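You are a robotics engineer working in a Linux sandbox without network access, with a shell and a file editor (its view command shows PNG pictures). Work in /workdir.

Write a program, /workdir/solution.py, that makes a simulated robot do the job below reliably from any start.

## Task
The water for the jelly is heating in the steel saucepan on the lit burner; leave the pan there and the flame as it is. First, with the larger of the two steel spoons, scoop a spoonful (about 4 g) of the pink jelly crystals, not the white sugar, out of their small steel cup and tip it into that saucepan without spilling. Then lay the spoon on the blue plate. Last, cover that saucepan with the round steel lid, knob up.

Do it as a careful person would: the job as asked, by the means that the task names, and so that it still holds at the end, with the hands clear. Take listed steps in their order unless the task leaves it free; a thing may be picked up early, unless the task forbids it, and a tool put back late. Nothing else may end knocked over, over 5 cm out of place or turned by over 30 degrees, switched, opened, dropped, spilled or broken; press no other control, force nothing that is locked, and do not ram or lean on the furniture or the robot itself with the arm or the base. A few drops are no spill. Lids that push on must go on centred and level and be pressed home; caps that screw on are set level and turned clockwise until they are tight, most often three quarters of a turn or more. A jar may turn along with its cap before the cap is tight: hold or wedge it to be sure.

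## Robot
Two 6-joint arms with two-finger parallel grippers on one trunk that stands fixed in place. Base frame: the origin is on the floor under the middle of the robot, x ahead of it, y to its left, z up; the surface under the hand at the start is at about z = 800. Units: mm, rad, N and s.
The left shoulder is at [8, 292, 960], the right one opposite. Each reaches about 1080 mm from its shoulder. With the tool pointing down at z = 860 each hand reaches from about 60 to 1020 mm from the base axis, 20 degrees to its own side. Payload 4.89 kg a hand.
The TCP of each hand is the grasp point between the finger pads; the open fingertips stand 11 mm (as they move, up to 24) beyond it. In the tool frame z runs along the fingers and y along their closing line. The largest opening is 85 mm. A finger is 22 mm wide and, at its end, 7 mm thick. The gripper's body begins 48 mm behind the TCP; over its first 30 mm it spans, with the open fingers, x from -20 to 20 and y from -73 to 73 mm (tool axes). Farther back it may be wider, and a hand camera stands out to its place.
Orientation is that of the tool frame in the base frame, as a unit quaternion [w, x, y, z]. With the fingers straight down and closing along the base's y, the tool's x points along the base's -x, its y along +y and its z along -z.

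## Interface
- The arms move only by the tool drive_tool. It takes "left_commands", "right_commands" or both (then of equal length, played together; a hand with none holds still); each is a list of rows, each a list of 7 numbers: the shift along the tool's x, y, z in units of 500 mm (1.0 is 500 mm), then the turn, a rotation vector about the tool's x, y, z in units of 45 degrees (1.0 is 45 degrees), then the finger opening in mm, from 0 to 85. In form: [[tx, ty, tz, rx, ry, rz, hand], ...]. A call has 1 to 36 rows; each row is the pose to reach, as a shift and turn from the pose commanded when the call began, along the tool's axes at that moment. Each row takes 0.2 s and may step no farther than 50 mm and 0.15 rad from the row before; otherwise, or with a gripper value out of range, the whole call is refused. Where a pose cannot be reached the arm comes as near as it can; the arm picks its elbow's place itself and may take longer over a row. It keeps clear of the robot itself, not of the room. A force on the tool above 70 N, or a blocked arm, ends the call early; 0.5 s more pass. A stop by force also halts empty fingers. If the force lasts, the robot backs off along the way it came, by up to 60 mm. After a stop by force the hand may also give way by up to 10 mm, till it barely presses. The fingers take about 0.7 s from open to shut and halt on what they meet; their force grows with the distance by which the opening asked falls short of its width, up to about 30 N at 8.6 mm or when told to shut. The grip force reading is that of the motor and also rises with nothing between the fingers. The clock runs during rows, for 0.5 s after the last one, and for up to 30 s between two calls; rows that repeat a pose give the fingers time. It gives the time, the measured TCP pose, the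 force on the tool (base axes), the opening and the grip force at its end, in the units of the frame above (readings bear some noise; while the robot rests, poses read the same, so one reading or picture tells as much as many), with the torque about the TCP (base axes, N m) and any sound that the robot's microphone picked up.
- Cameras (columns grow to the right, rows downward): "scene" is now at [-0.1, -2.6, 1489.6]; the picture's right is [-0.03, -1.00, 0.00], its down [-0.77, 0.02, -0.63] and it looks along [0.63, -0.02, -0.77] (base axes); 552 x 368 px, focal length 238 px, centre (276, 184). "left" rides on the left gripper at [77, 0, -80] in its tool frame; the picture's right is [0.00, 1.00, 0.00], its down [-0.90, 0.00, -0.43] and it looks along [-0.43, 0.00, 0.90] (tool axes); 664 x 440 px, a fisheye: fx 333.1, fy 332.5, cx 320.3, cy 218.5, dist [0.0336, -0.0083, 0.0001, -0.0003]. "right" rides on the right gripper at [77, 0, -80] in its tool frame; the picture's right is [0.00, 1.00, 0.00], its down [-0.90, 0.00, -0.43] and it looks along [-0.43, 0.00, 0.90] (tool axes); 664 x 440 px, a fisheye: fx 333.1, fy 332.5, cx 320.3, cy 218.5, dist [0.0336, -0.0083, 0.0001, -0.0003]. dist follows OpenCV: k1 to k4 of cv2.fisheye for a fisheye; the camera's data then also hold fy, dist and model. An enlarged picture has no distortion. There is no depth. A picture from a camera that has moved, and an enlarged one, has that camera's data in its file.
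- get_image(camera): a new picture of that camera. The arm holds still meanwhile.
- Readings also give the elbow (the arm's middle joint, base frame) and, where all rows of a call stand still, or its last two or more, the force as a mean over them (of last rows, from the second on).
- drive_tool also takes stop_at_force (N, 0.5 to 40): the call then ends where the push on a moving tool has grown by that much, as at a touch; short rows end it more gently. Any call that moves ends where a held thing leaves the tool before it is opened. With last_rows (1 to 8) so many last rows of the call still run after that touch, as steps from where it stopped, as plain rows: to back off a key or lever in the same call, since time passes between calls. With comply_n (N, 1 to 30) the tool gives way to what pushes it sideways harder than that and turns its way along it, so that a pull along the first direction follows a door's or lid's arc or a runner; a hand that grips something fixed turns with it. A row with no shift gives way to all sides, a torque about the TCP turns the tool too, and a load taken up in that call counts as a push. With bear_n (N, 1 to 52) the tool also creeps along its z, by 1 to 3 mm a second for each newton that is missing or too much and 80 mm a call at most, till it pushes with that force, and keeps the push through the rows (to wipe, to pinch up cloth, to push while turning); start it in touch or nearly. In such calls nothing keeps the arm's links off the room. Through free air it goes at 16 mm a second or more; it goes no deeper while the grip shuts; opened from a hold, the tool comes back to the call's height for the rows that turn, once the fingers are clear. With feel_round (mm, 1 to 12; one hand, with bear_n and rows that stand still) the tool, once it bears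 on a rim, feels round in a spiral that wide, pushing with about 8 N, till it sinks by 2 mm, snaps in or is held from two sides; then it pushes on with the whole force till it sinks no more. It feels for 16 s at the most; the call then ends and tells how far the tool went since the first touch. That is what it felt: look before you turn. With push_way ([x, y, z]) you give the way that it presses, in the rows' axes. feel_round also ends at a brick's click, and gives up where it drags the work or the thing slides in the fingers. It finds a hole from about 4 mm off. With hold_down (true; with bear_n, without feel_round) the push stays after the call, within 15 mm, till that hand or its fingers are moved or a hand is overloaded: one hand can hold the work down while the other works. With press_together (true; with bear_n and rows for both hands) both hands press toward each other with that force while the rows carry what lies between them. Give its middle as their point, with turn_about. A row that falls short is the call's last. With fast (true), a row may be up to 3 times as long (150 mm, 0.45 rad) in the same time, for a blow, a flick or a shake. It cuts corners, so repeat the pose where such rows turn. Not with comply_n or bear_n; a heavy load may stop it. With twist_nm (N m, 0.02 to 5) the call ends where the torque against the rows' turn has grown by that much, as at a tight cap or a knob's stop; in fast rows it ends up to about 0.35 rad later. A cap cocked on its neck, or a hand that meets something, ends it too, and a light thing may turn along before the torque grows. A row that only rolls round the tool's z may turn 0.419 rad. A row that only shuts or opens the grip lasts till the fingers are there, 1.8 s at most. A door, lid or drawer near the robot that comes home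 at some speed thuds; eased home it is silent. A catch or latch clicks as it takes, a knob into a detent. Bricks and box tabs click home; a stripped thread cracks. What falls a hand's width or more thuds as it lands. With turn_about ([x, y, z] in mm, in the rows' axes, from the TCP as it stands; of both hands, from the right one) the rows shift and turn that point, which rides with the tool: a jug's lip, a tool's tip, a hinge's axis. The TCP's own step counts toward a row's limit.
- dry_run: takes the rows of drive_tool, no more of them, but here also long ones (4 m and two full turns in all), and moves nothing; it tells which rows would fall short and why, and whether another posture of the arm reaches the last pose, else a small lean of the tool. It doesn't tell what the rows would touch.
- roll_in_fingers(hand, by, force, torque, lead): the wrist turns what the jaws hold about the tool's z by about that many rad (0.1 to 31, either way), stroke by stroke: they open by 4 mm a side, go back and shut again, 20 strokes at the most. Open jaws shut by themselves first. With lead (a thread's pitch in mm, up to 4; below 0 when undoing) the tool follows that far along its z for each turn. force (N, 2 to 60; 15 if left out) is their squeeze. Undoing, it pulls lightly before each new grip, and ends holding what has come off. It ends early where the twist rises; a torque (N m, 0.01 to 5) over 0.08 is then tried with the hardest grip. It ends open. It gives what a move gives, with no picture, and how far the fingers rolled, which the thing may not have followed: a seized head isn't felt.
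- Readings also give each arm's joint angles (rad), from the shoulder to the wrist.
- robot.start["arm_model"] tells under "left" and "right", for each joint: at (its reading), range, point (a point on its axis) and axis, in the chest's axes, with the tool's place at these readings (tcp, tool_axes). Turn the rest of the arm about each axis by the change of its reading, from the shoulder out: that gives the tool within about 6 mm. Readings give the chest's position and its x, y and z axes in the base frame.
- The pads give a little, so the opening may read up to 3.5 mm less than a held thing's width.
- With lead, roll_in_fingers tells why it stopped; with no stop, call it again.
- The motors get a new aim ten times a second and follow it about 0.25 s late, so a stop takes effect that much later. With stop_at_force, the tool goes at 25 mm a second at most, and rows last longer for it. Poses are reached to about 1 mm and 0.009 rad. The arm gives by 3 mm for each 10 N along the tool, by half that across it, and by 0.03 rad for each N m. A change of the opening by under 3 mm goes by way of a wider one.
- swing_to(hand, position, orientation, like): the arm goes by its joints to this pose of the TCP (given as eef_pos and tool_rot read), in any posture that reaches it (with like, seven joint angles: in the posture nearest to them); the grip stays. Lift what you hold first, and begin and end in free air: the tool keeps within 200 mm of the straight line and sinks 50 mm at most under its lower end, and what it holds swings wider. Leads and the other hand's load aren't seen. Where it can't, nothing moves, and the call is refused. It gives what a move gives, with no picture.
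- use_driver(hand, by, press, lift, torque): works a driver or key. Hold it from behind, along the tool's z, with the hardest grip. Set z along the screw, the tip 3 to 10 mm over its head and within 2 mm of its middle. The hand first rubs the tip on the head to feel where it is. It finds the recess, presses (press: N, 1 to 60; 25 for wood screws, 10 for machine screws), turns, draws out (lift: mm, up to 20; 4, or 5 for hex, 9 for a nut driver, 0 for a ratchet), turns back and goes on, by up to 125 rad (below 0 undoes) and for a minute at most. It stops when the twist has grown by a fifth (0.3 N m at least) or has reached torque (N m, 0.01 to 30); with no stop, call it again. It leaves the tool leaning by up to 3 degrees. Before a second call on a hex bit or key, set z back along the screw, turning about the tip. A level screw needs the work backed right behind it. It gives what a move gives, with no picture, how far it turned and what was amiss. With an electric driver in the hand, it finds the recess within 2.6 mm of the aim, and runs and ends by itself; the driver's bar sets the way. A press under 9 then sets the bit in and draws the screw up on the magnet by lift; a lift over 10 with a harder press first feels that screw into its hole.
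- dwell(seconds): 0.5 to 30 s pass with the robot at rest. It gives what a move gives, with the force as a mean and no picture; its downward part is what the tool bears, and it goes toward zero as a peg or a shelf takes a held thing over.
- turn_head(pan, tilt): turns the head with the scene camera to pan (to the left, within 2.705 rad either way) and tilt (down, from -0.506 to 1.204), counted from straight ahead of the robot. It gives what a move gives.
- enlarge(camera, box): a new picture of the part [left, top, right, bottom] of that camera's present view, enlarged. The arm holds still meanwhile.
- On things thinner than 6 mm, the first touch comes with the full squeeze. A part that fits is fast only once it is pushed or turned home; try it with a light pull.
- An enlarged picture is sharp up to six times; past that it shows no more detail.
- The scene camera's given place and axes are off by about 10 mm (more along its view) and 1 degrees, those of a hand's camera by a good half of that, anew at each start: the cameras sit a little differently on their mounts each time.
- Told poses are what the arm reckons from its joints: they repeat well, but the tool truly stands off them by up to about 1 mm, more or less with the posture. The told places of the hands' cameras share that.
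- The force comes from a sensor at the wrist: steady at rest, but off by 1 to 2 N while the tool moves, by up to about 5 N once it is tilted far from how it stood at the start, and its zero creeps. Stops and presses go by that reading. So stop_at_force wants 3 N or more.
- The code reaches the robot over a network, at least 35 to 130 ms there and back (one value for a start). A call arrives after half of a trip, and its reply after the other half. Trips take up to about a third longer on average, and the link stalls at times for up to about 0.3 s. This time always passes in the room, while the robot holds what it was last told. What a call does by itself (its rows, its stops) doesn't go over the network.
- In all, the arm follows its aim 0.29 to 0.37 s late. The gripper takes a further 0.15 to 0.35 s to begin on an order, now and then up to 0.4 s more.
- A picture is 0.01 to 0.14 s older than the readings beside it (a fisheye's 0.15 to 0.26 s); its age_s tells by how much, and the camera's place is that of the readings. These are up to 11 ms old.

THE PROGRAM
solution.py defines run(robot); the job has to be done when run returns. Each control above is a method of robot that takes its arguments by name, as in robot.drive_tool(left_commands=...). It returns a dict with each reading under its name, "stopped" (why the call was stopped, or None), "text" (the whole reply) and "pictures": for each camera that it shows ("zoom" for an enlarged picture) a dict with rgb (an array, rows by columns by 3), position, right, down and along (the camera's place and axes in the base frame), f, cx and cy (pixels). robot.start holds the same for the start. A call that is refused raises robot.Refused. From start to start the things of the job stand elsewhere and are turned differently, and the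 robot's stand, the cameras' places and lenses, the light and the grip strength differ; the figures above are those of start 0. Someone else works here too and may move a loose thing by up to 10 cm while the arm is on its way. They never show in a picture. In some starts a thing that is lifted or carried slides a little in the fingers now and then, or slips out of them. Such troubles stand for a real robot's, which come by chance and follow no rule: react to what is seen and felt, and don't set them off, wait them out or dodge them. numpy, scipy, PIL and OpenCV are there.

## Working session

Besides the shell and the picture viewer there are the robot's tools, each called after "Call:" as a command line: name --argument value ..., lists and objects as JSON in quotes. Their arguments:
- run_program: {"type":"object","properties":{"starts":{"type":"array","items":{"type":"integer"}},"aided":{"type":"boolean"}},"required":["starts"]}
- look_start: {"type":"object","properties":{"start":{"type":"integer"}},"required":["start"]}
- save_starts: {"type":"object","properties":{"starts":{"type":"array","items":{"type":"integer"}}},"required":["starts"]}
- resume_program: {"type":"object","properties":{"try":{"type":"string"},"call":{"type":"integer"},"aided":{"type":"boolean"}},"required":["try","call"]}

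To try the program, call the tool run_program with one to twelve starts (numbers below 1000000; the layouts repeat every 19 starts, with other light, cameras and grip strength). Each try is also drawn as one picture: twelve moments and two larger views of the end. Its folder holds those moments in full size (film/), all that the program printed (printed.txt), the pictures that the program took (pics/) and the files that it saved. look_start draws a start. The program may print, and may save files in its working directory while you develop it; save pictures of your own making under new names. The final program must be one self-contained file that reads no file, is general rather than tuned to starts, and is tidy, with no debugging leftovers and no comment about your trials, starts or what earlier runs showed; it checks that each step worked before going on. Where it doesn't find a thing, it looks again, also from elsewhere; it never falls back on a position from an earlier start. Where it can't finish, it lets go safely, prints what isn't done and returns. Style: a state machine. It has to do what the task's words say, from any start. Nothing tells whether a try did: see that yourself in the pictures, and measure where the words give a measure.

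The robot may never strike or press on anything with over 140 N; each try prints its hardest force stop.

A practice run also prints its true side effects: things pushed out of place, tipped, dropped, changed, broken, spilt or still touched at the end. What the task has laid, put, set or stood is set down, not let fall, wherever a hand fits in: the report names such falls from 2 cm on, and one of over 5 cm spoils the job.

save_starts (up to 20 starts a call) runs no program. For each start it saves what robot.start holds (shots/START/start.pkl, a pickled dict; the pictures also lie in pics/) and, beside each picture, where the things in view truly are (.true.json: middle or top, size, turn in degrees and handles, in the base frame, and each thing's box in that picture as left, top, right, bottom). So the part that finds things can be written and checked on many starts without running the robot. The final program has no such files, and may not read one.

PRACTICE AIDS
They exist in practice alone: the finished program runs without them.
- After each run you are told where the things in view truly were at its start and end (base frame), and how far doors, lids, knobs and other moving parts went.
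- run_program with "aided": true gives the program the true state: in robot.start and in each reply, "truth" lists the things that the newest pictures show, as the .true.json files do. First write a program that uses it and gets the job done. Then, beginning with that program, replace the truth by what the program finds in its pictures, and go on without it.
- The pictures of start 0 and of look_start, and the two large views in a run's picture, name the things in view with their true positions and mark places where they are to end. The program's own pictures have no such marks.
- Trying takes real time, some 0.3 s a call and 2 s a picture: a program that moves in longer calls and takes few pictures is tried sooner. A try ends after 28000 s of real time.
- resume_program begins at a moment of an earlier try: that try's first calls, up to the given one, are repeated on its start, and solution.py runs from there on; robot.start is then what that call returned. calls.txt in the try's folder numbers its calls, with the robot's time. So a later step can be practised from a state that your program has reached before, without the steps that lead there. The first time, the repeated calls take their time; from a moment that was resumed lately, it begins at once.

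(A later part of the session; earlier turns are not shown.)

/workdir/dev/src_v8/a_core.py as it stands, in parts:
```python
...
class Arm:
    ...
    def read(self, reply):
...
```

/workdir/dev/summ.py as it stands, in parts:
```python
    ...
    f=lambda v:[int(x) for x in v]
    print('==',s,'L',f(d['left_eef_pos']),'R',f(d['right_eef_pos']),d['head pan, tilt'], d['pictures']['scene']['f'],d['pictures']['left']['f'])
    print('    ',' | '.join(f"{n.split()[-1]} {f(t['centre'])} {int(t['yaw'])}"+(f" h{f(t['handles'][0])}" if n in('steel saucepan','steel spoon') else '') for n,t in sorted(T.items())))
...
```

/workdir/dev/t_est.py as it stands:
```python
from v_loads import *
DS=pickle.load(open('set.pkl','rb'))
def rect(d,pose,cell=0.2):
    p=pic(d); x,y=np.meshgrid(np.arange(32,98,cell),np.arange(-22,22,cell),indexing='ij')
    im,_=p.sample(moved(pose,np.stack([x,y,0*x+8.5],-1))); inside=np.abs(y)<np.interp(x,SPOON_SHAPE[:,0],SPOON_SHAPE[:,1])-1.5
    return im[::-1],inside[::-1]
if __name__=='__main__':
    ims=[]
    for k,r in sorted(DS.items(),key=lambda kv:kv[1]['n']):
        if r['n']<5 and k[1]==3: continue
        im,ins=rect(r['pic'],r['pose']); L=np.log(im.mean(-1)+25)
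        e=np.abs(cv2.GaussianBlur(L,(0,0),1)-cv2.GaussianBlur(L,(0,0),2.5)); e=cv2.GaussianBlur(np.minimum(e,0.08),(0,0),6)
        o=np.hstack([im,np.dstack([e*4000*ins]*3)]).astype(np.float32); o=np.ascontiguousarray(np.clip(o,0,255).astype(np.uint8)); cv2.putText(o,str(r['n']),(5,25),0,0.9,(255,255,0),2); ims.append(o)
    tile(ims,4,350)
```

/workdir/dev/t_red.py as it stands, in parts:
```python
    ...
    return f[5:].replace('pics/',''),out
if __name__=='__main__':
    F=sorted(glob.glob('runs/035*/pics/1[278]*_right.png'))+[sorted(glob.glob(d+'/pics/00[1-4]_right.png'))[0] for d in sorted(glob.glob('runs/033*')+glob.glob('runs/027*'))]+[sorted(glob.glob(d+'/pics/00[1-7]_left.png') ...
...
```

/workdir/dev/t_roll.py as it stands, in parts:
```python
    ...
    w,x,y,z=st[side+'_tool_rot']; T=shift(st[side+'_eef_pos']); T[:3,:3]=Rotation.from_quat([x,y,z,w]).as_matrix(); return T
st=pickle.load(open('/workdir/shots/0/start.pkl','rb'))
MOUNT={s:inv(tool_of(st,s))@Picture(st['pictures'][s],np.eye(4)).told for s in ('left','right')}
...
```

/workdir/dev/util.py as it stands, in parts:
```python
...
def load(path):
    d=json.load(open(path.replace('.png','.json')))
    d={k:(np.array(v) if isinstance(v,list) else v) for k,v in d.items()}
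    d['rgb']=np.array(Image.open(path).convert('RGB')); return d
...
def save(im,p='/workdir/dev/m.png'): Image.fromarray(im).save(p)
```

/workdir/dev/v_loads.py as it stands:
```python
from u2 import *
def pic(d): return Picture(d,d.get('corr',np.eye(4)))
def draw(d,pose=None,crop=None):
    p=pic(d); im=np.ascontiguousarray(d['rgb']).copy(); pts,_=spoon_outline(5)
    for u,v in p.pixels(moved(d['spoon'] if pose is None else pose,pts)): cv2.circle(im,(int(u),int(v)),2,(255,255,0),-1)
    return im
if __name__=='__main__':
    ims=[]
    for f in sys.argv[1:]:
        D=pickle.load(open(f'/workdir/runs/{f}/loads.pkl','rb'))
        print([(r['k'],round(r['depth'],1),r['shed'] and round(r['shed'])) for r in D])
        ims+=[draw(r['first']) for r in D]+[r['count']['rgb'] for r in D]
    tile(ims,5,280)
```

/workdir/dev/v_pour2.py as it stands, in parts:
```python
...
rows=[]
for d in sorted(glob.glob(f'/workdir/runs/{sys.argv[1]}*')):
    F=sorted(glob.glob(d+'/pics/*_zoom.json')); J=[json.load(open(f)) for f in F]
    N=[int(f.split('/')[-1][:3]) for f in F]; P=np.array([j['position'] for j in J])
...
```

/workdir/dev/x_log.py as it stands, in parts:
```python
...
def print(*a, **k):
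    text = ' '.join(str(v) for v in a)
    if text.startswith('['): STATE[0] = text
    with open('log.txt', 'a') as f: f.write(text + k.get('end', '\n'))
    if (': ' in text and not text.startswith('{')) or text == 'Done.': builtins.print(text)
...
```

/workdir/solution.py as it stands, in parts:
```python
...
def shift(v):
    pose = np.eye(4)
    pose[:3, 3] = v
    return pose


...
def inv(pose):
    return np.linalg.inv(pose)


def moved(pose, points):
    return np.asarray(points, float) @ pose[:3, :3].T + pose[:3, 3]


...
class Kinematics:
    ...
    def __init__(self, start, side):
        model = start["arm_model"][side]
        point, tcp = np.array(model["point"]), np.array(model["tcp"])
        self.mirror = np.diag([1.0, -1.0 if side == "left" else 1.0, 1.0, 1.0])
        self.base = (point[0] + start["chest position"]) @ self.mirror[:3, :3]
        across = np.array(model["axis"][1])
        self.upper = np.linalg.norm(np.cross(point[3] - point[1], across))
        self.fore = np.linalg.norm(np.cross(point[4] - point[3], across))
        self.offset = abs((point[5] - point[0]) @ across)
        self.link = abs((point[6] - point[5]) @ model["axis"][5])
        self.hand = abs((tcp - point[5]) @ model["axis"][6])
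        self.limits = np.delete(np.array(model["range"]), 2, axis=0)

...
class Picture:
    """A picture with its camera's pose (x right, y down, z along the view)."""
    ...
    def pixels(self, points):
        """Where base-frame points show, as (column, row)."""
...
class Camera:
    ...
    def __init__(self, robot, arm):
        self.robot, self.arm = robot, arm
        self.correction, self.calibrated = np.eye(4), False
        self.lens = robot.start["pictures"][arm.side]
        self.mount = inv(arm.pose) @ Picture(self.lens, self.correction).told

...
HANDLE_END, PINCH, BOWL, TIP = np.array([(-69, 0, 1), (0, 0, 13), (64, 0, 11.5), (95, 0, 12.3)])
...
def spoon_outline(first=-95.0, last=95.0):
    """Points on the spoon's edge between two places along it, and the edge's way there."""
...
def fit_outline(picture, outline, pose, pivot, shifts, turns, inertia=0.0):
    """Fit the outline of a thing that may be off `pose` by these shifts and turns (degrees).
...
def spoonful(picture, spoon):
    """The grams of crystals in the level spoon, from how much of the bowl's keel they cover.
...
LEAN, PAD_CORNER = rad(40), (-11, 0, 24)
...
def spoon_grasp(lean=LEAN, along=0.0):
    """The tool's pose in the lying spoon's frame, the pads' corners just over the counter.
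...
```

View /tmp/pour.png

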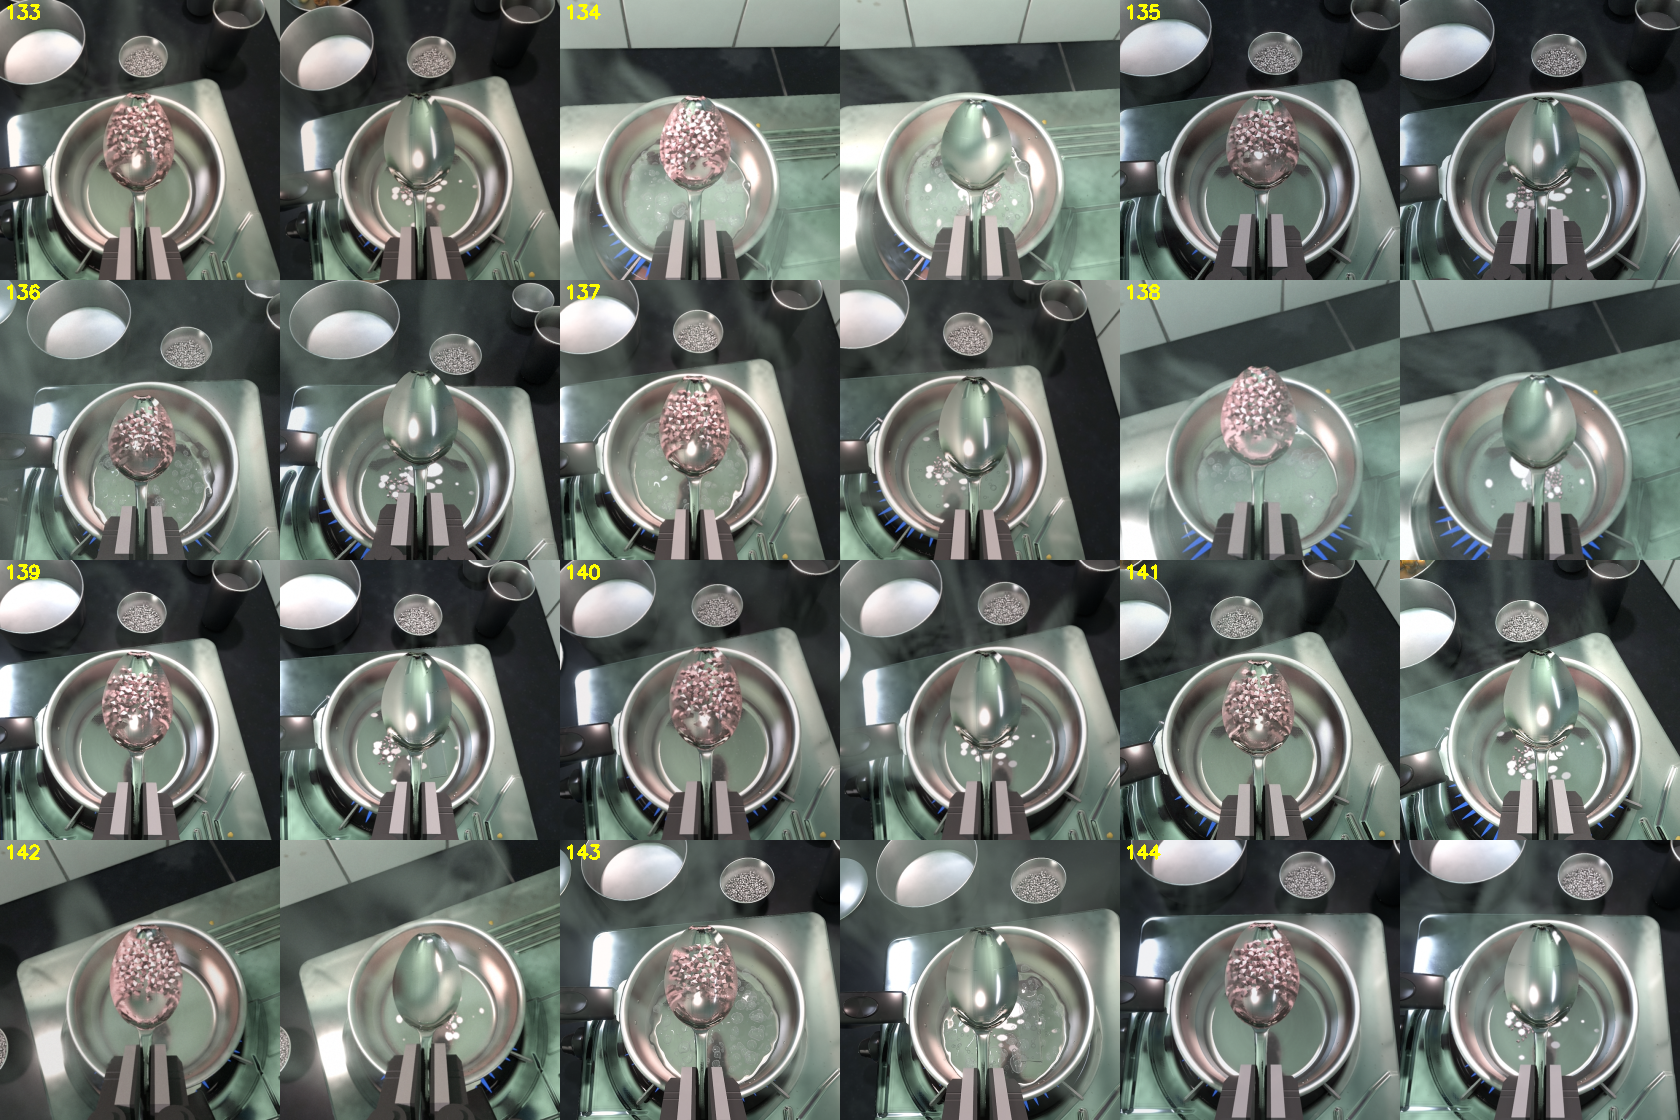

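View /tmp/ends.png

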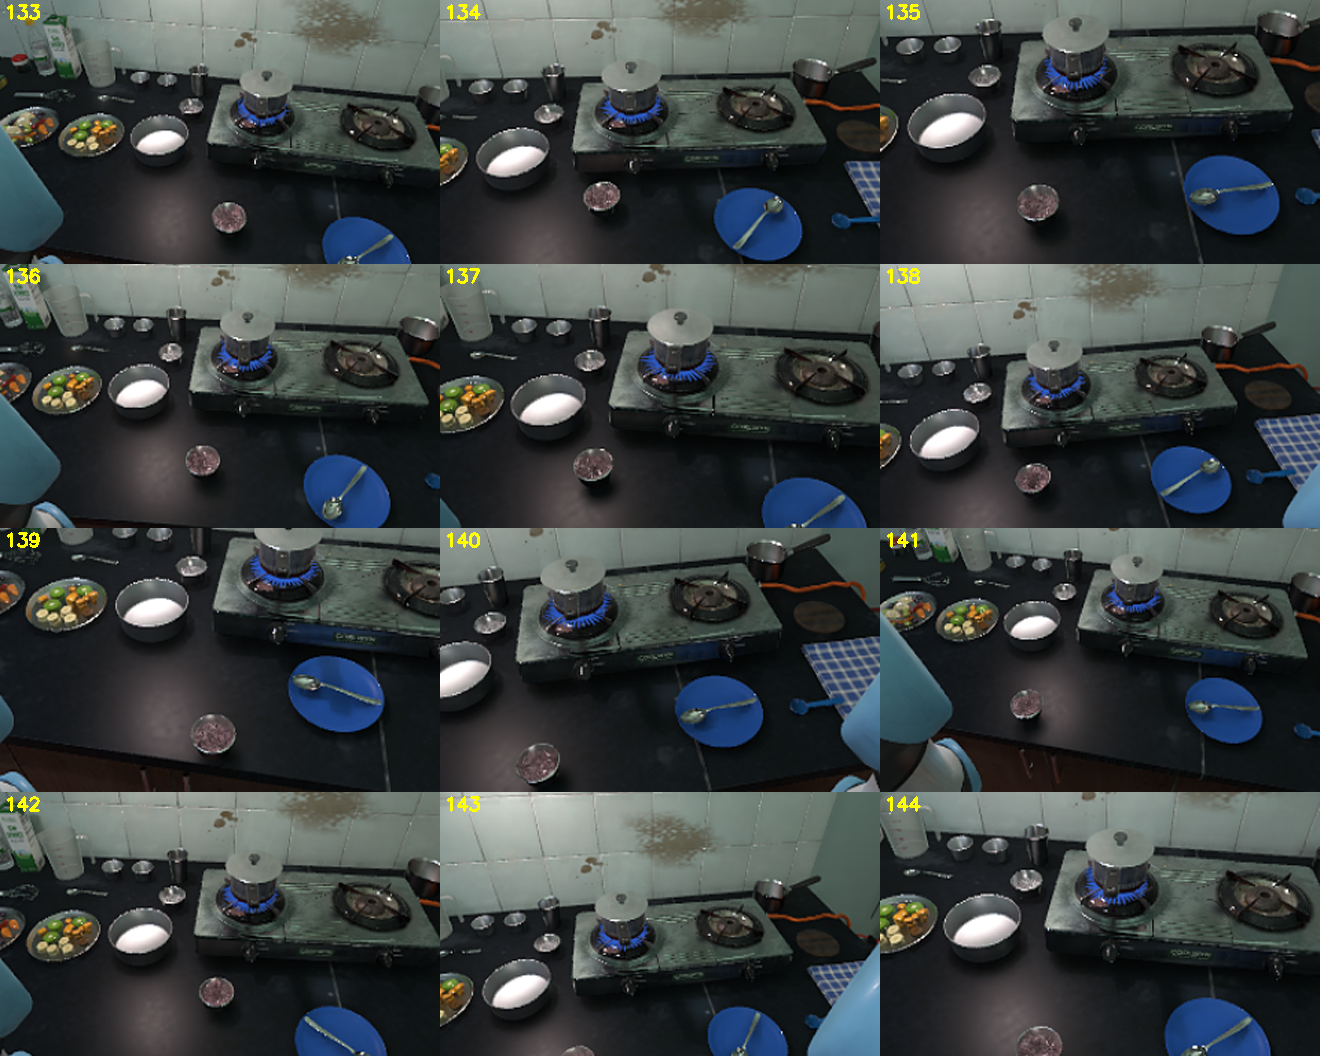

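```bash
cd /workdir && cat > dev/t_grams.py <<'E'
import sys,glob,json,numpy as np,pickle
sys.path.insert(0,'/workdir')
from solution import *
from PIL import Image
from multiprocessing import Pool
def job(d):
    F=sorted(glob.glob(d+'/pics/*_zoom.json')); J=[json.load(open(f)) for f in F]
    N=[int(f.split('/')[-1][:3]) for f in F]; P=np.array([j['position'] for j in J])
    hit=[i for i in range(1,len(F)-1) if N[i]==N[i-1]+1 and P[i,2]>1100 and P[i,0]>600 and np.linalg.norm(P[i+1]-P[i])<40 and np.linalg.norm(P[i-1]-P[i])<2]
    if not hit: return d,None
    st=pickle.load(open('/workdir/shots/0/start.pkl','rb'))
    w,x,y,z=st['right_tool_rot']; T=shift(st['right_eef_pos']); T[:3,:3]=Rotation.from_quat([x,y,z,w]).as_matrix()
    mount=inv(T)@Picture(st['pictures']['right'],np.eye(4)).told
    out=[]
    for k in (hit[-1],hit[-1]+1):
        j=J[k]; j['rgb']=np.asarray(Image.open(F[k].replace('.json','.png')).convert('RGB')); p=Picture(j,np.eye(4))
        best=(0,None)
        for al in (0,10,-12):
            pose=p.told@inv(mount)@inv(spoon_grasp(LEAN,al))
            pose,s=fit_outline(p,spoon_outline(29),pose,PINCH,(16,8,9),(6,8,3),0.004)
            pose,s=fit_outline(p,spoon_outline(29),pose,PINCH,(4,2,4),(6,8,3),0.004)
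            if s>best[0]: best=(s,pose)
            if s>0.8: break
        out.append((round(spoonful(p,best[1]),1),round(best[0],2)))
    return d.split('start')[-1],out
if __name__=='__main__':
    with Pool(2) as P:
        for r in P.map(job,sorted(glob.glob(f'/workdir/runs/{sys.argv[1]}*'))): print(*r)
E
python3 dev/t_grams.py 037; for s in 135 136 138 142; do echo == $s; awk '{printf "%s:%s ", $2, substr($4,1,3)}' runs/037_start$s/calls.txt | tail -c 1400; echo; done; ls runs/037_start135/pics | grep png | tail -22 | tr '\n' ' '
```

```text
133 [(np.float32(4.0), np.float64(0.85)), (np.float32(0.0), np.float64(0.8))]
134 [(np.float32(4.5), np.float64(0.83)), (np.float32(0.0), np.float64(0.88))]
135 [(np.float32(3.1), np.float64(0.94)), (np.float32(0.0), np.float64(0.9))]
136 [(np.float32(3.4), np.float64(0.91)), (np.float32(0.0), np.float64(0.84))]
137 [(np.float32(3.9), np.float64(0.89)), (np.float32(0.0), np.float64(0.9))]
138 [(np.float32(4.3), np.float64(0.79)), (np.float32(0.0), np.float64(0.9))]
139 [(np.float32(3.1), np.float64(0.94)), (np.float32(0.0), np.float64(0.85))]
140 [(np.float32(4.1), np.float64(0.85)), (np.float32(0.0), np.float64(0.88))]
141 [(np.float32(3.9), np.float64(0.89)), (np.float32(0.0), np.float64(0.94))]
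142 [(np.float32(4.3), np.float64(0.83)), (np.float32(0.0), np.float64(0.89))]
143 [(np.float32(3.0), np.float64(0.85)), (np.float32(0.0), np.float64(0.89))]
144 [(np.float32(3.2), np.float64(0.89)), (np.float32(0.0), np.float64(0.96))]
== 135
1.9:dri 2.0:get 8.9:dri 9.0:get 16.8:dri 19.1:dri 19.2:get 20.6:dri 23.1:dri 23.1:enl 26.9:dri 26.9:enl 32.3:dri 34.0:dri 34.0:enl 37.8:dri 37.8:enl 37.9:enl 41.2:dri 41.2:enl 44.4:dri 44.4:enl 52.9:dri 54.4:dri 54.5:enl 56.8:dri 60.3:dri 60.4:enl 62.3:dri 64.0:dri 66.1:dri 66.2:enl 68.0:dri 74.2:dri 79.5:dri 79.5:enl 79.6:enl 83.5:dri 83.5:enl 83.6:enl 91.4:dri 93.3:dri 98.2:dri 98.2:enl 105.1:dri 105.1:enl 105.2:enl 111.0:dri 112.1:dwe 116.6:dri 116.6:enl 121.0:dri 121.0:enl 121.1:enl 123.2:dri 126.4:dri 127.9:dri 129.8:dri 133.5:dri 133.6:enl 133.6:enl 139.1:dri 142.0:dri 142.1:enl 145.8:dri 145.8:enl 151.2:dri 152.9:dri 152.9:enl 156.9:dri 156.9:enl 157.0:enl 161.2:dri 161.2:enl 165.6:dri 165.7:enl 167.4:dri 169.9:dri 172.0:dri 173.9:dri 174.9:dwe 176.8:dri 180.6:dri 180.6:get 184.3:dri 184.3:get 188.2:dri 192.0:dri 192.1:enl 193.8:dri 196.3:dri 198.0:dri 199.9:dri 199.9:get 205.7:dri 205.8:get 208.1:dri 208.2:get 210.1:dri 212.3:dri 213.8:dri 215.7:dri 221.0:dri 221.1:enl 223.4:dri 228.7:dri 
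== 136
ri 66.6:dri 68.8:dri 68.8:enl 70.8:dri 77.3:dri 83.1:dri 83.2:enl 83.3:enl 87.4:dri 87.5:enl 87.6:enl 95.6:dri 97.5:dri 102.5:dri 102.5:enl 105.3:dri 109.0:dri 114.2:dri 114.2:enl 116.8:dri 120.5:dri 125.7:dri 125.8:enl 134.3:dri 137.3:dri 137.3:enl 139.4:dri 145.3:dri 151.2:dri 154.7:dri 156.2:dri 158.2:dri 164.2:dri 166.5:dri 166.6:enl 174.2:dri 176.5:dri 176.6:enl 178.7:dri 182.2:dri 182.3:enl 184.2:dri 186.0:dri 188.2:dri 188.2:enl 190.1:dri 196.3:dri 202.0:dri 202.1:enl 202.2:enl 206.2:dri 206.2:enl 206.3:enl 214.4:dri 216.5:dri 221.7:dri 221.8:enl 230.3:dri 233.3:dri 233.3:enl 235.5:dri 241.3:dri 247.5:dri 251.0:dri 252.5:dri 254.5:dri 260.4:dri 262.8:dri 262.9:enl 271.3:dri 273.7:dri 273.7:enl 276.1:dri 279.6:dri 279.7:enl 281.8:dri 283.5:dri 285.7:dri 285.7:enl 287.7:dri 293.9:dri 299.6:dri 299.7:enl 299.8:enl 303.9:dri 304.0:enl 304.1:enl 311.8:dri 314.0:dri 319.1:dri 319.2:enl 326.2:dri 326.2:enl 326.3:enl 332.2:dri 333.4:dwe 338.0:dri 338.1:enl 342.9:dri 343.0:enl 343.1:enl 345.2:dri 348.6:dri 350.4:dri 352.4:dri 355.1:dri 355.2:enl 355.3:enl 361.0:dri 363.7:dri 363.7:enl 367.5:dri 367.6:enl 373.0:dri 374.7:dri 374.8:enl 378.8:dri 378.8:enl 378.9:enl 383.4:dri 383.4:enl 388.0:dri 388.1:enl 389.9:dri 392.4:dri 394.4:dri 396.4:dri 396.4:get 403.3:dri 406.4:dri 406.5:get 408.8:dri 408.9:get 410.8:dri 413.2:dri 414.8:dri 416.7:dri 422.3:dri 422.3:enl 424.9:dri 430.4:dri 
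== 138
.6:dri 57.7:enl 60.1:dri 63.7:dri 63.9:enl 66.0:dri 67.8:dri 70.3:dri 71.4:dwe 73.0:dri 78.5:dri 80.7:dri 80.8:get 88.9:dri 89.0:get 96.7:dri 99.3:dri 99.5:enl 108.7:dri 110.1:dri 110.2:enl 112.6:dri 116.2:dri 116.4:enl 118.4:dri 120.0:dri 122.2:dri 122.3:enl 124.3:dri 127.2:dri 127.3:enl 127.4:enl 131.7:dri 131.8:enl 132.0:enl 140.1:dri 142.1:dri 147.1:dri 147.2:enl 151.3:dri 151.4:enl 151.6:enl 159.3:dri 161.4:dri 166.4:dri 166.5:enl 175.1:dri 178.1:dri 178.2:enl 180.4:dri 183.1:dri 186.7:dri 188.3:dri 190.3:dri 195.7:dri 197.3:dri 197.4:enl 206.1:dri 207.5:dri 207.6:enl 209.9:dri 213.6:dri 213.7:enl 215.9:dri 217.5:dri 219.7:dri 219.8:enl 221.8:dri 224.7:dri 224.8:enl 224.9:enl 229.0:dri 229.1:enl 229.3:enl 237.1:dri 239.1:dri 244.1:dri 244.3:enl 250.7:dri 250.8:enl 251.0:enl 257.2:dri 258.3:dwe 262.9:dri 263.1:enl 268.5:dri 268.6:enl 268.8:enl 271.0:dri 274.6:dri 276.2:dri 278.2:dri 282.8:dri 282.9:enl 283.1:enl 288.7:dri 291.9:dri 292.1:enl 295.9:dri 296.0:enl 301.5:dri 303.3:dri 303.4:enl 307.5:dri 307.6:enl 307.8:enl 311.9:dri 312.0:enl 316.3:dri 316.4:enl 318.3:dri 320.9:dri 322.8:dri 324.8:dri 324.9:get 328.1:dri 329.2:dwe 330.8:dri 334.7:dri 334.8:get 338.8:dri 338.9:get 342.9:dri 346.6:dri 346.7:enl 348.5:dri 351.1:dri 352.8:dri 354.8:dri 354.9:get 360.4:dri 360.5:get 362.9:dri 363.1:get 365.2:dri 367.7:dri 369.3:dri 371.3:dri 376.8:dri 376.9:enl 379.1:dri 384.6:dri 
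== 142
1.9:dri 2.0:get 9.6:dri 9.7:get 17.8:dri 20.1:dri 20.2:get 21.6:dri 23.9:dri 24.0:enl 27.7:dri 27.8:enl 33.1:dri 34.9:dri 34.9:enl 38.9:dri 39.0:enl 39.1:enl 42.5:dri 42.6:enl 45.8:dri 45.9:enl 54.2:dri 56.1:dri 56.2:enl 58.3:dri 61.9:dri 61.9:enl 63.9:dri 65.4:dri 67.5:dri 67.6:enl 69.5:dri 71.6:dri 71.7:enl 71.8:enl 75.8:dri 75.9:enl 76.0:enl 84.1:dri 86.0:dri 90.9:dri 91.0:enl 95.2:dri 95.3:enl 95.4:enl 103.3:dri 105.1:dri 110.0:dri 110.1:enl 114.2:dri 114.3:enl 114.4:enl 122.1:dri 123.8:dri 128.7:dri 128.7:enl 135.0:dri 135.1:enl 135.2:enl 141.2:dri 142.3:dwe 146.8:dri 146.9:enl 153.2:dri 153.3:enl 153.4:enl 155.7:dri 156.8:dwe 158.3:dri 161.6:dri 161.7:get 169.4:dri 169.5:get 177.6:dri 180.1:dri 180.2:enl 186.4:dri 186.5:enl 188.9:dri 192.3:dri 192.4:enl 194.6:dri 196.1:dri 198.2:dri 198.3:enl 200.2:dri 201.8:dri 201.8:enl 202.0:enl 204.0:dri 207.3:dri 208.8:dri 210.7:dri 213.4:dri 213.5:enl 213.6:enl 219.2:dri 222.5:dri 222.6:enl 226.3:dri 226.4:enl 231.7:dri 233.4:dri 233.5:enl 237.4:dri 237.5:enl 237.7:enl 241.7:dri 241.7:enl 245.7:dri 245.8:enl 247.5:dri 250.0:dri 251.7:dri 253.5:dri 253.6:get 260.5:dri 263.0:dri 263.1:get 265.4:dri 265.5:get 267.4:dri 269.7:dri 271.2:dri 273.1:dri 278.4:dri 278.5:enl 280.8:dri 286.1:dri 
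057_zoom.png 060_zoom.png 061_zoom.png 066_zoom.png 069_zoom.png 070_zoom.png 077_zoom.png 078_zoom.png 082_zoom.png 084_zoom.png 088_zoom.png 090_zoom.png 091_zoom.png 094_zoom.png 096_zoom.png 106_right.png 108_left.png 112_zoom.png 117_left.png 120_left.png 122_left.png 129_zoom.png 
```

View /workdir/runs/037_start135/film.png

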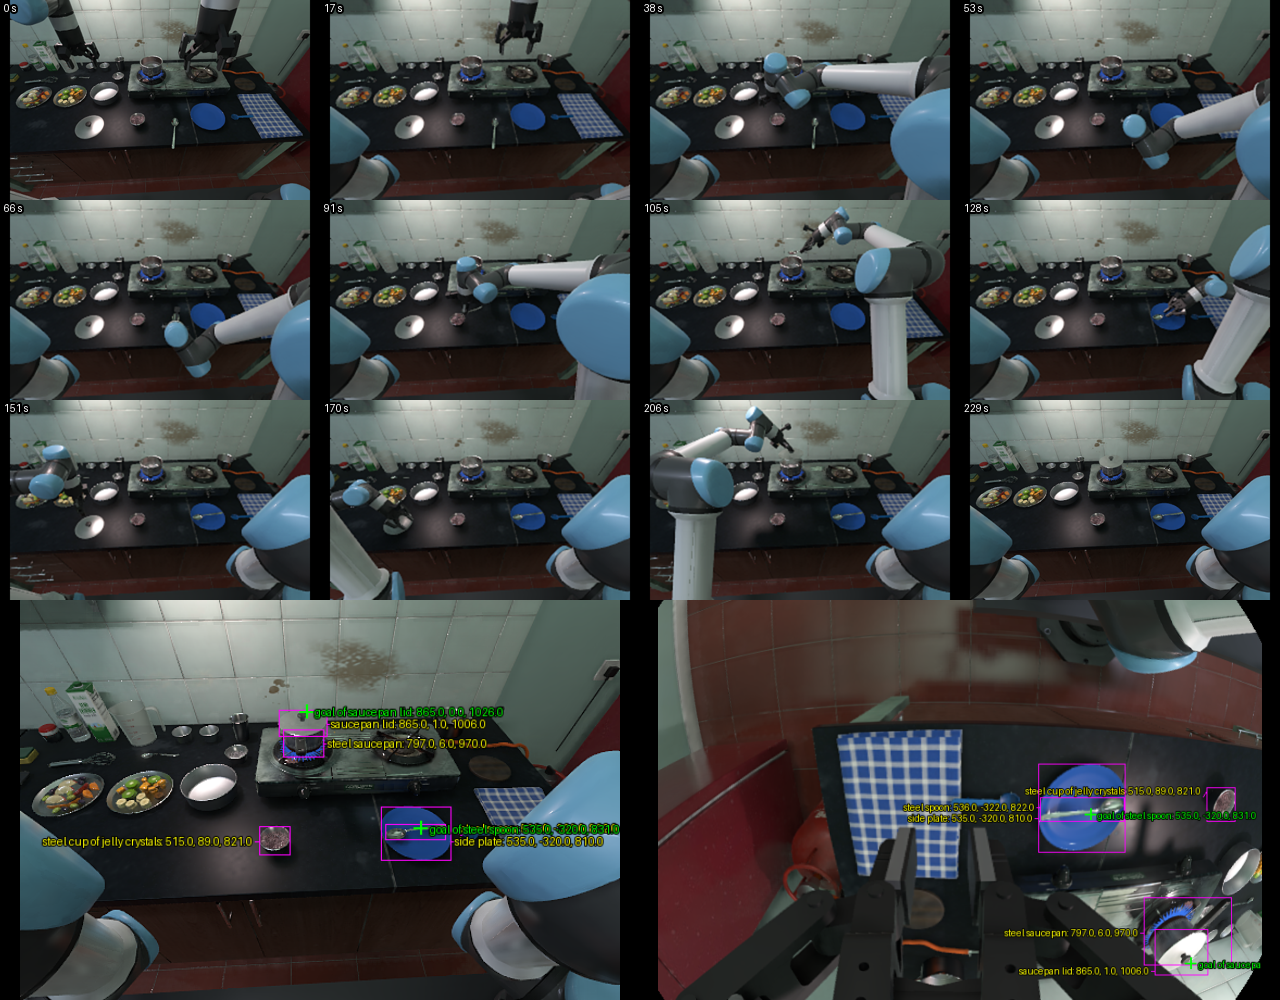

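```bash
cd /workdir && ls -t dev | tr '\n' ' '; echo; for d in runs/025* runs/027* runs/033*; do python3 - "$d" <<'E'
import sys,re
t=open(sys.argv[1]+'/log.txt').read()
b=re.findall(r'spoonful ([-\d.]+) ([-\d.]+) ([-\d.]+)',t)
print(sys.argv[1][5:],' '.join(f'{x[0]}@{x[2]}' for x in b[:-2]),'-> pan',b[-2][0] if len(b)>1 else '')
E
done; grep -l -i "spil" runs/*/*.txt | head -30
```

```text
t_grams.py v_ends.py v_pour2.py src_v8 t_red.py x_plate.py t_over.py t_flip.py x_flip2.py x_flip.py x_log.py t_112.py t_flipfit2.py t_flipfit.py v_lying.py src_v7 lint.py src_v7pre final.sh t_fail.py t_all.py x_rare.py t_mc.py v_pour.py src_v6 t_95.py src_v5 t_84.py t_tr.py dg.sh t_tr2.py set.pkl x_load.py t_z2.py src_v4 m.png t_z.py t_est4.py t_fit.py src_v3 t_est3.py t_est2.py x_mass.py v_bowl.py lg.sh t_plan.py t_clut.py t_cal2.py corr2.pkl t_cal.py src_v2 t_root.py t_fing.py t_roll.py t_lidh.py t_est.py mkset.py count.py t_six.py t_hand2.py t_hand.py v_loads.py sol_v1.py t_lidv.py t_lean.py t_find.py t_pan.py corr.pkl u2.py x_collect.py build.sh e4run.py e3run.py e2.py e2run.py base.py util.py mont.py e1.py summ.py sc2.png sc1.png sc0.png 
025_start100 3.27@48.4 3.9@47.5 -> pan 4.24
025_start102 4.45@48.4 -> pan 4.03
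025_start103 4.21@48.4 -> pan 3.7
025_start104 5.16@48.4 3.82@49.8 -> pan 3.76
025_start105 4.68@48.4 2.78@49.2 4.24@47.7 -> pan 4.21
025_start106 3.82@48.4 -> pan 3.64
025_start107 4.39@48.4 -> pan 4.52
025_start108 5.15@48.4 3.71@49.8 -> pan 3.58
025_start95 3.86@48.4 -> pan 3.83
025_start97 2.14@48.4 4.37@46.4 -> pan 4.4
025_start98 3.71@48.4 -> pan 3.4
025_start99 4.31@48.4 -> pan 3.91
027_start109 3.89@48.4 -> pan 3.8
027_start110 4.39@48.4 -> pan 4.41
027_start111 3.72@48.4 -> pan 3.4
027_start112  -> pan 
027_start113 4.29@48.4 -> pan 4.18
027_start114 4.5@48.4 5.56@49.0 2.15@50.9 2.81@48.9 3.95@47.4 -> pan 3.97
027_start115 3.19@48.4 3.13@47.4 5.39@46.4 4.7@48.1 -> pan 4.57
027_start116 3.95@48.4 -> pan 3.8
027_start117 4.24@48.4 -> pan 3.6
027_start118 3.63@48.4 -> pan 3.57
027_start119 4.24@48.4 -> pan 4.14
027_start120 4.63@48.4 3.79@49.2 -> pan 3.99
033_start121 6.04@48.4 3.17@50.4 3.46@49.4 -> pan 3.26
033_start122 2.63@48.4 3.35@46.8 3.82@46.0 -> pan 3.77
033_start123 5.3@48.4 3.79@50.0 -> pan 4.01
033_start124 3.49@48.4 4.99@47.8 4.34@49.0 -> pan 4.28
033_start125 5.11@48.4 2.12@49.7 5.64@47.7 3.98@49.7 -> pan 3.93
033_start126 3.19@48.4 4.32@47.4 -> pan 4.24
033_start127 4.38@48.4 -> pan 3.5
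033_start128 3.52@48.4 -> pan 3.7
033_start129 4.29@48.4 -> pan 3.82
033_start130 4.0@48.4 -> pan 3.72
033_start131 3.49@48.4 4.28@47.8 -> pan 4.37
033_start132 4.27@48.4 -> pan 3.92
```

```bash
cd /workdir && cat dev/x_mass.py dev/count.py; echo ------; cat dev/t_est4.py; echo -----; cat dev/x_load.py | head -60
```

```text
def run(robot):
    import pickle
    job = Job(robot); arm = job.right; room = job.room
    room.pan = np.array([865., 0, 991.5]); cup = np.array([496., 60, 800])
    job.park(job.left)
    grasp = shift((0, 0, 34)) @ turn(math.pi * Y)
    def at(place, tilt=0):
        return shift(place) @ shift((-42, 0, 42)) @ turn(-rad(tilt) * Y) @ shift((42, 0, -42)) @ grasp
    def mean():
        return np.mean([robot.dwell(seconds=5)['right_contact_force'][2] for _ in range(2)])
    def cycles(place, n):
        out = []; a = mean()
        for k in range(n):
            arm.grip(0); w = arm.width; arm.move(at(place + 12 * Z), step=6); b = mean()
            arm.move(at(place + 0.5 * Z), step=6); arm.grip(85); c = mean()
            out.append(b - (a + c) / 2); a = c
            if k == 0: builtins.print('width', w); assert w > 60
        builtins.print('weight', np.round(out, 2), np.mean(out), np.std(out) / np.sqrt(n))
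    arm.travel(at(cup + 60 * Z), opening=85); arm.move(at(cup), step=8)
    cycles(cup, 16)
    arm.grip(0); arm.move(at(cup + 20 * Z), step=5)
    poses = [at((560, 240, 820), 0), at((560, 240, 808), 28)]
    for k, x in enumerate((480, 505, 530, 560, 590)):
        for t in np.linspace(0, 1, 8):
            tilt = 28 + 68 * (k + t) / 5
            poses.append(at((x + 42, (240 - 220 * t) if k % 2 == 0 else (20 + 220 * t), 800 + 42 * math.sin(rad(tilt)) * 0 + 8 - 30 * max(0, (tilt - 28) / 72)), tilt))
    for i, p in enumerate(poses):
        while arm.clearance(p, opening=82) < 5 and p[2, 3] < 1050:
            poses[i] = p = shift(5 * Z) @ p
    builtins.print('slack', arm.model.slack(arm.model.joints(straight(poses))))
    arm.move(*poses, step=10, angle=0.05)
    arm.move(shift(60 * Z) @ arm.pose, at((560, 180, 880), 0), at(cup + (80, -170, 80)), at(cup + (80, -170, 0.5)), step=10); arm.grip(85)
    cycles(cup + (80, -170, 0), 16)
    arm.move(shift(80 * Z) @ arm.pose); arm.opening = 85
    pics = []
    for c in ((450, 40), (450, 210), (570, 40), (570, 210), (576, -110)):
        cam = job.look(arm, np.array([*c, 800.]), 300); pics.append(cam.close_up(np.array([*c, 800.]), 125).data)
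    pics.append(job.look(arm, np.array([510, 120, 800.]), 420).take().data)
    pickle.dump(pics, open('pics.pkl', 'wb'))
from v_loads import *
def count(rec,show=False):
    p=pic(rec['count']); c=rec['zone']; h=heading(rec['yaw']); n=np.cross(Z,h)
    a,b=np.meshgrid(np.arange(-85,85,.2),np.arange(-42,42,.2))
    im,_=p.sample(c+2*Z+a[...,None]*h+b[...,None]*n); L=im[...,0]
    bg=cv2.morphologyEx(cv2.GaussianBlur(L,(0,0),2),cv2.MORPH_OPEN,np.ones((121,121),np.uint8)); bg=cv2.GaussianBlur(bg,(0,0),25)
    m=((L-bg>22)&(im[...,0]>1.08*im[...,1])|(L-bg>90)).astype(np.uint8)
    k,lab,st,cen=cv2.connectedComponentsWithStats(m); A=st[1:,4]*.04
    return A,im,m,cen[1:]
if __name__=='__main__':
    ims=[]
    for f in sys.argv[1:]:
        D=pickle.load(open(f'/workdir/runs/{f}/loads.pkl','rb'))
        for r in D:
            A,im,m,cen=count(r); A=A[A>1.5]; print(f,r['k'],round(r['depth'],1),r['shed'],len(A),round(A.sum()),np.sort(A).round()[:: max(1,len(A)//12)])
            s=r.get('second',r['first']); o=im.copy(); o[cv2.Canny(m*255,50,150)>0]=(0,255,0)
            ims.append(np.hstack([cv2.resize(r['first']['rgb'][130:480,200:470],(324,420)),cv2.resize(s['rgb'][130:480,200:470],(324,420)),im]))
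    tile(ims,1,1100)
------
from t_est import *
out=[]
def pr(*a,**k):
    if a[0]=='full': out.append(a[1])
S.print=pr
R=[r|dict(key=k) for k,r in sorted(DS.items(),key=lambda kv:kv[1]['n']) if r['share']>0.55]
g=np.array([spoonful(pic(r['pic']),r['pose']) for r in R]); n=np.array([r['n'] for r in R])*.055
print(n);print(g);print(np.array(out)*100); m=n>2
print('fit',np.polyfit(np.log(g[m]/4),np.log(n[m]/4),1),np.log(g/np.maximum(n,.01))[m].std(),np.log(g/np.maximum(n,.01))[m].mean())
for f in sorted(sum([glob.glob(f'/workdir/runs/{a}*/kept.pkl') for a in sys.argv[1:]],[])):
    K=[k for k in pickle.load(open(f,'rb')) if k['tag']=='bowl']
    print(f.split('/')[-2],' '.join(f"{k['state'][1:4]} {spoonful(pic(k),k['spoon']):.1f}({out[-1]*100:.0f})" for k in K[-6:]))
-----


class Lab(Job):
    def __init__(self, robot):
        super().__init__(robot)
        self.k, self.zones, self.data = 0, [], []
        self.rng = np.random.default_rng(int(robot.start['pictures']['scene']['rgb'].sum()) % 100000)

    def snap(self):
        arm = self.right
        return dict(self.bowl_picture.data, corr=self.cameras[arm].correction, spoon=arm.pose @ arm.held, tool=arm.pose)

    def weigh(self):
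        import pickle
        arm, cam = self.right, self.cameras[self.right]
        yaw = self.scoop_yaw
        g = self.see_spoonful()
        rec = dict(k=self.k, exit=self.shed_dip, depth=self.depth, first=self.snap(), shed=None, grams=g)
        cands = []
        for x in range(440, 640, 15):
            for y in range(-330, 330, 15):
                c = np.array([x, y, 800.])
                pts = c + np.outer([-50, 0, 50], heading(yaw))
                d = min(self.room.distance(pts + 5 * Z, ('counter',)).min(), x - (self.room.pan[0] - 490))
                if d > 42 and all(np.linalg.norm(((c - z) @ heading(yaw) / 150, (c - z) @ heading(yaw + math.pi / 2) / 75)) > 1 for z in self.zones):
                    cands.append((np.linalg.norm(c - self.room.cup), x, y))
        for _, x, y in sorted(cands):
            c = np.array([x, y, 800.])
            poses = [arm.holding(frame(c + a * heading(yaw) + h * Z, yaw, rad(d), rad(r)), TIP) for a, h, d, r in
                     ((50, 80, 0, 0), (50, 22, 8, 0), (48, 11, 30, 0), (-40, 10, 60, 0), (-46, 12, 66, -35), (-46, 16, 60, -60))]
            if arm.clearance(straight([arm.pose, *poses], 20, 0.1), ('counter',)) > 5: break
        else:
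            arm.move(self.over_cup(yaw, 5, 45, 30), self.over_cup(yaw, 0, 42, 70), step=6, angle=0.08)
            arm.move(shift(60 * Z) @ arm.pose)
            return None
        self.zones.append(c)
        arm.move(poses[0], step=20, angle=0.06); arm.move(*poses[1:3], step=10, angle=0.06); arm.move(*poses[3:], step=3, angle=0.06)
        arm.move(shift(60 * Z) @ arm.pose)
        self.loaded = False
        arm.move(poses[0])
        self.see_spoon_in_hand()
        rec['after'] = self.snap()
        self.data.append(rec); rec['zone'] = c; rec['yaw'] = yaw
        pickle.dump(self.data, open('loads.pkl', 'wb'))
        self.k += 1
        self.depth = min(3.0, self.depth + 1.5); self.shed_dip = float(self.rng.uniform(45, 51))
        return self.go_to_cup if self.k < 4 else None

    def work(self):
        import pickle
        super().work()
        try: self.park(self.right)
        except Trouble: pass
        arm, cam = self.left, self.cameras[self.left]
        for rec in self.data:
            self.look(arm, rec['zone'], 260, (0, 20, -20, -40), 6, 12)
            rec['count'] = dict(cam.close_up(rec['zone'], 95).data)
            pickle.dump(self.data, open('loads.pkl', 'wb'))
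```

```bash
cd /workdir && cat > dev/t_bite.py <<'E'
import sys,glob,json,numpy as np,pickle
sys.path.insert(0,'/workdir')
from solution import *
from PIL import Image
st=pickle.load(open('/workdir/shots/0/start.pkl','rb'))
w,x,y,z=st['right_tool_rot']; T=shift(st['right_eef_pos']); T[:3,:3]=Rotation.from_quat([x,y,z,w]).as_matrix()
mount=inv(T)@Picture(st['pictures']['right'],np.eye(4)).told
ims=[]
for f in sorted(glob.glob(sys.argv[1]+'/pics/*_zoom.json')):
    j=json.load(open(f)); j['rgb']=np.asarray(Image.open(f.replace('.json','.png')).convert('RGB')); p=Picture(j,np.eye(4))
    tool=p.told@inv(mount); pose=tool@inv(spoon_grasp())
    c=p.pixels(moved(pose,(55,0,12))); h,w=j['rgb'].shape[:2]
    if abs(c[0]-w/2)<70 and abs(c[1]-h/2)<110 and abs(j['f']*62/np.linalg.norm(moved(pose,(55,0,12))-j['position'])-w/2)<70:
        im=cv2.resize(j['rgb'],(220,220),interpolation=cv2.INTER_AREA).copy(); cv2.putText(im,f.split('/')[-1][:3],(4,18),0,0.6,(255,255,0),2); ims.append(im)
while len(ims)%7: ims.append(0*ims[0])
Image.fromarray(np.vstack([np.hstack(ims[i:i+7]) for i in range(0,len(ims),7)])).save('/tmp/b.png')
E
python3 dev/t_bite.py runs/037_start136
```

```text
(no output)
```

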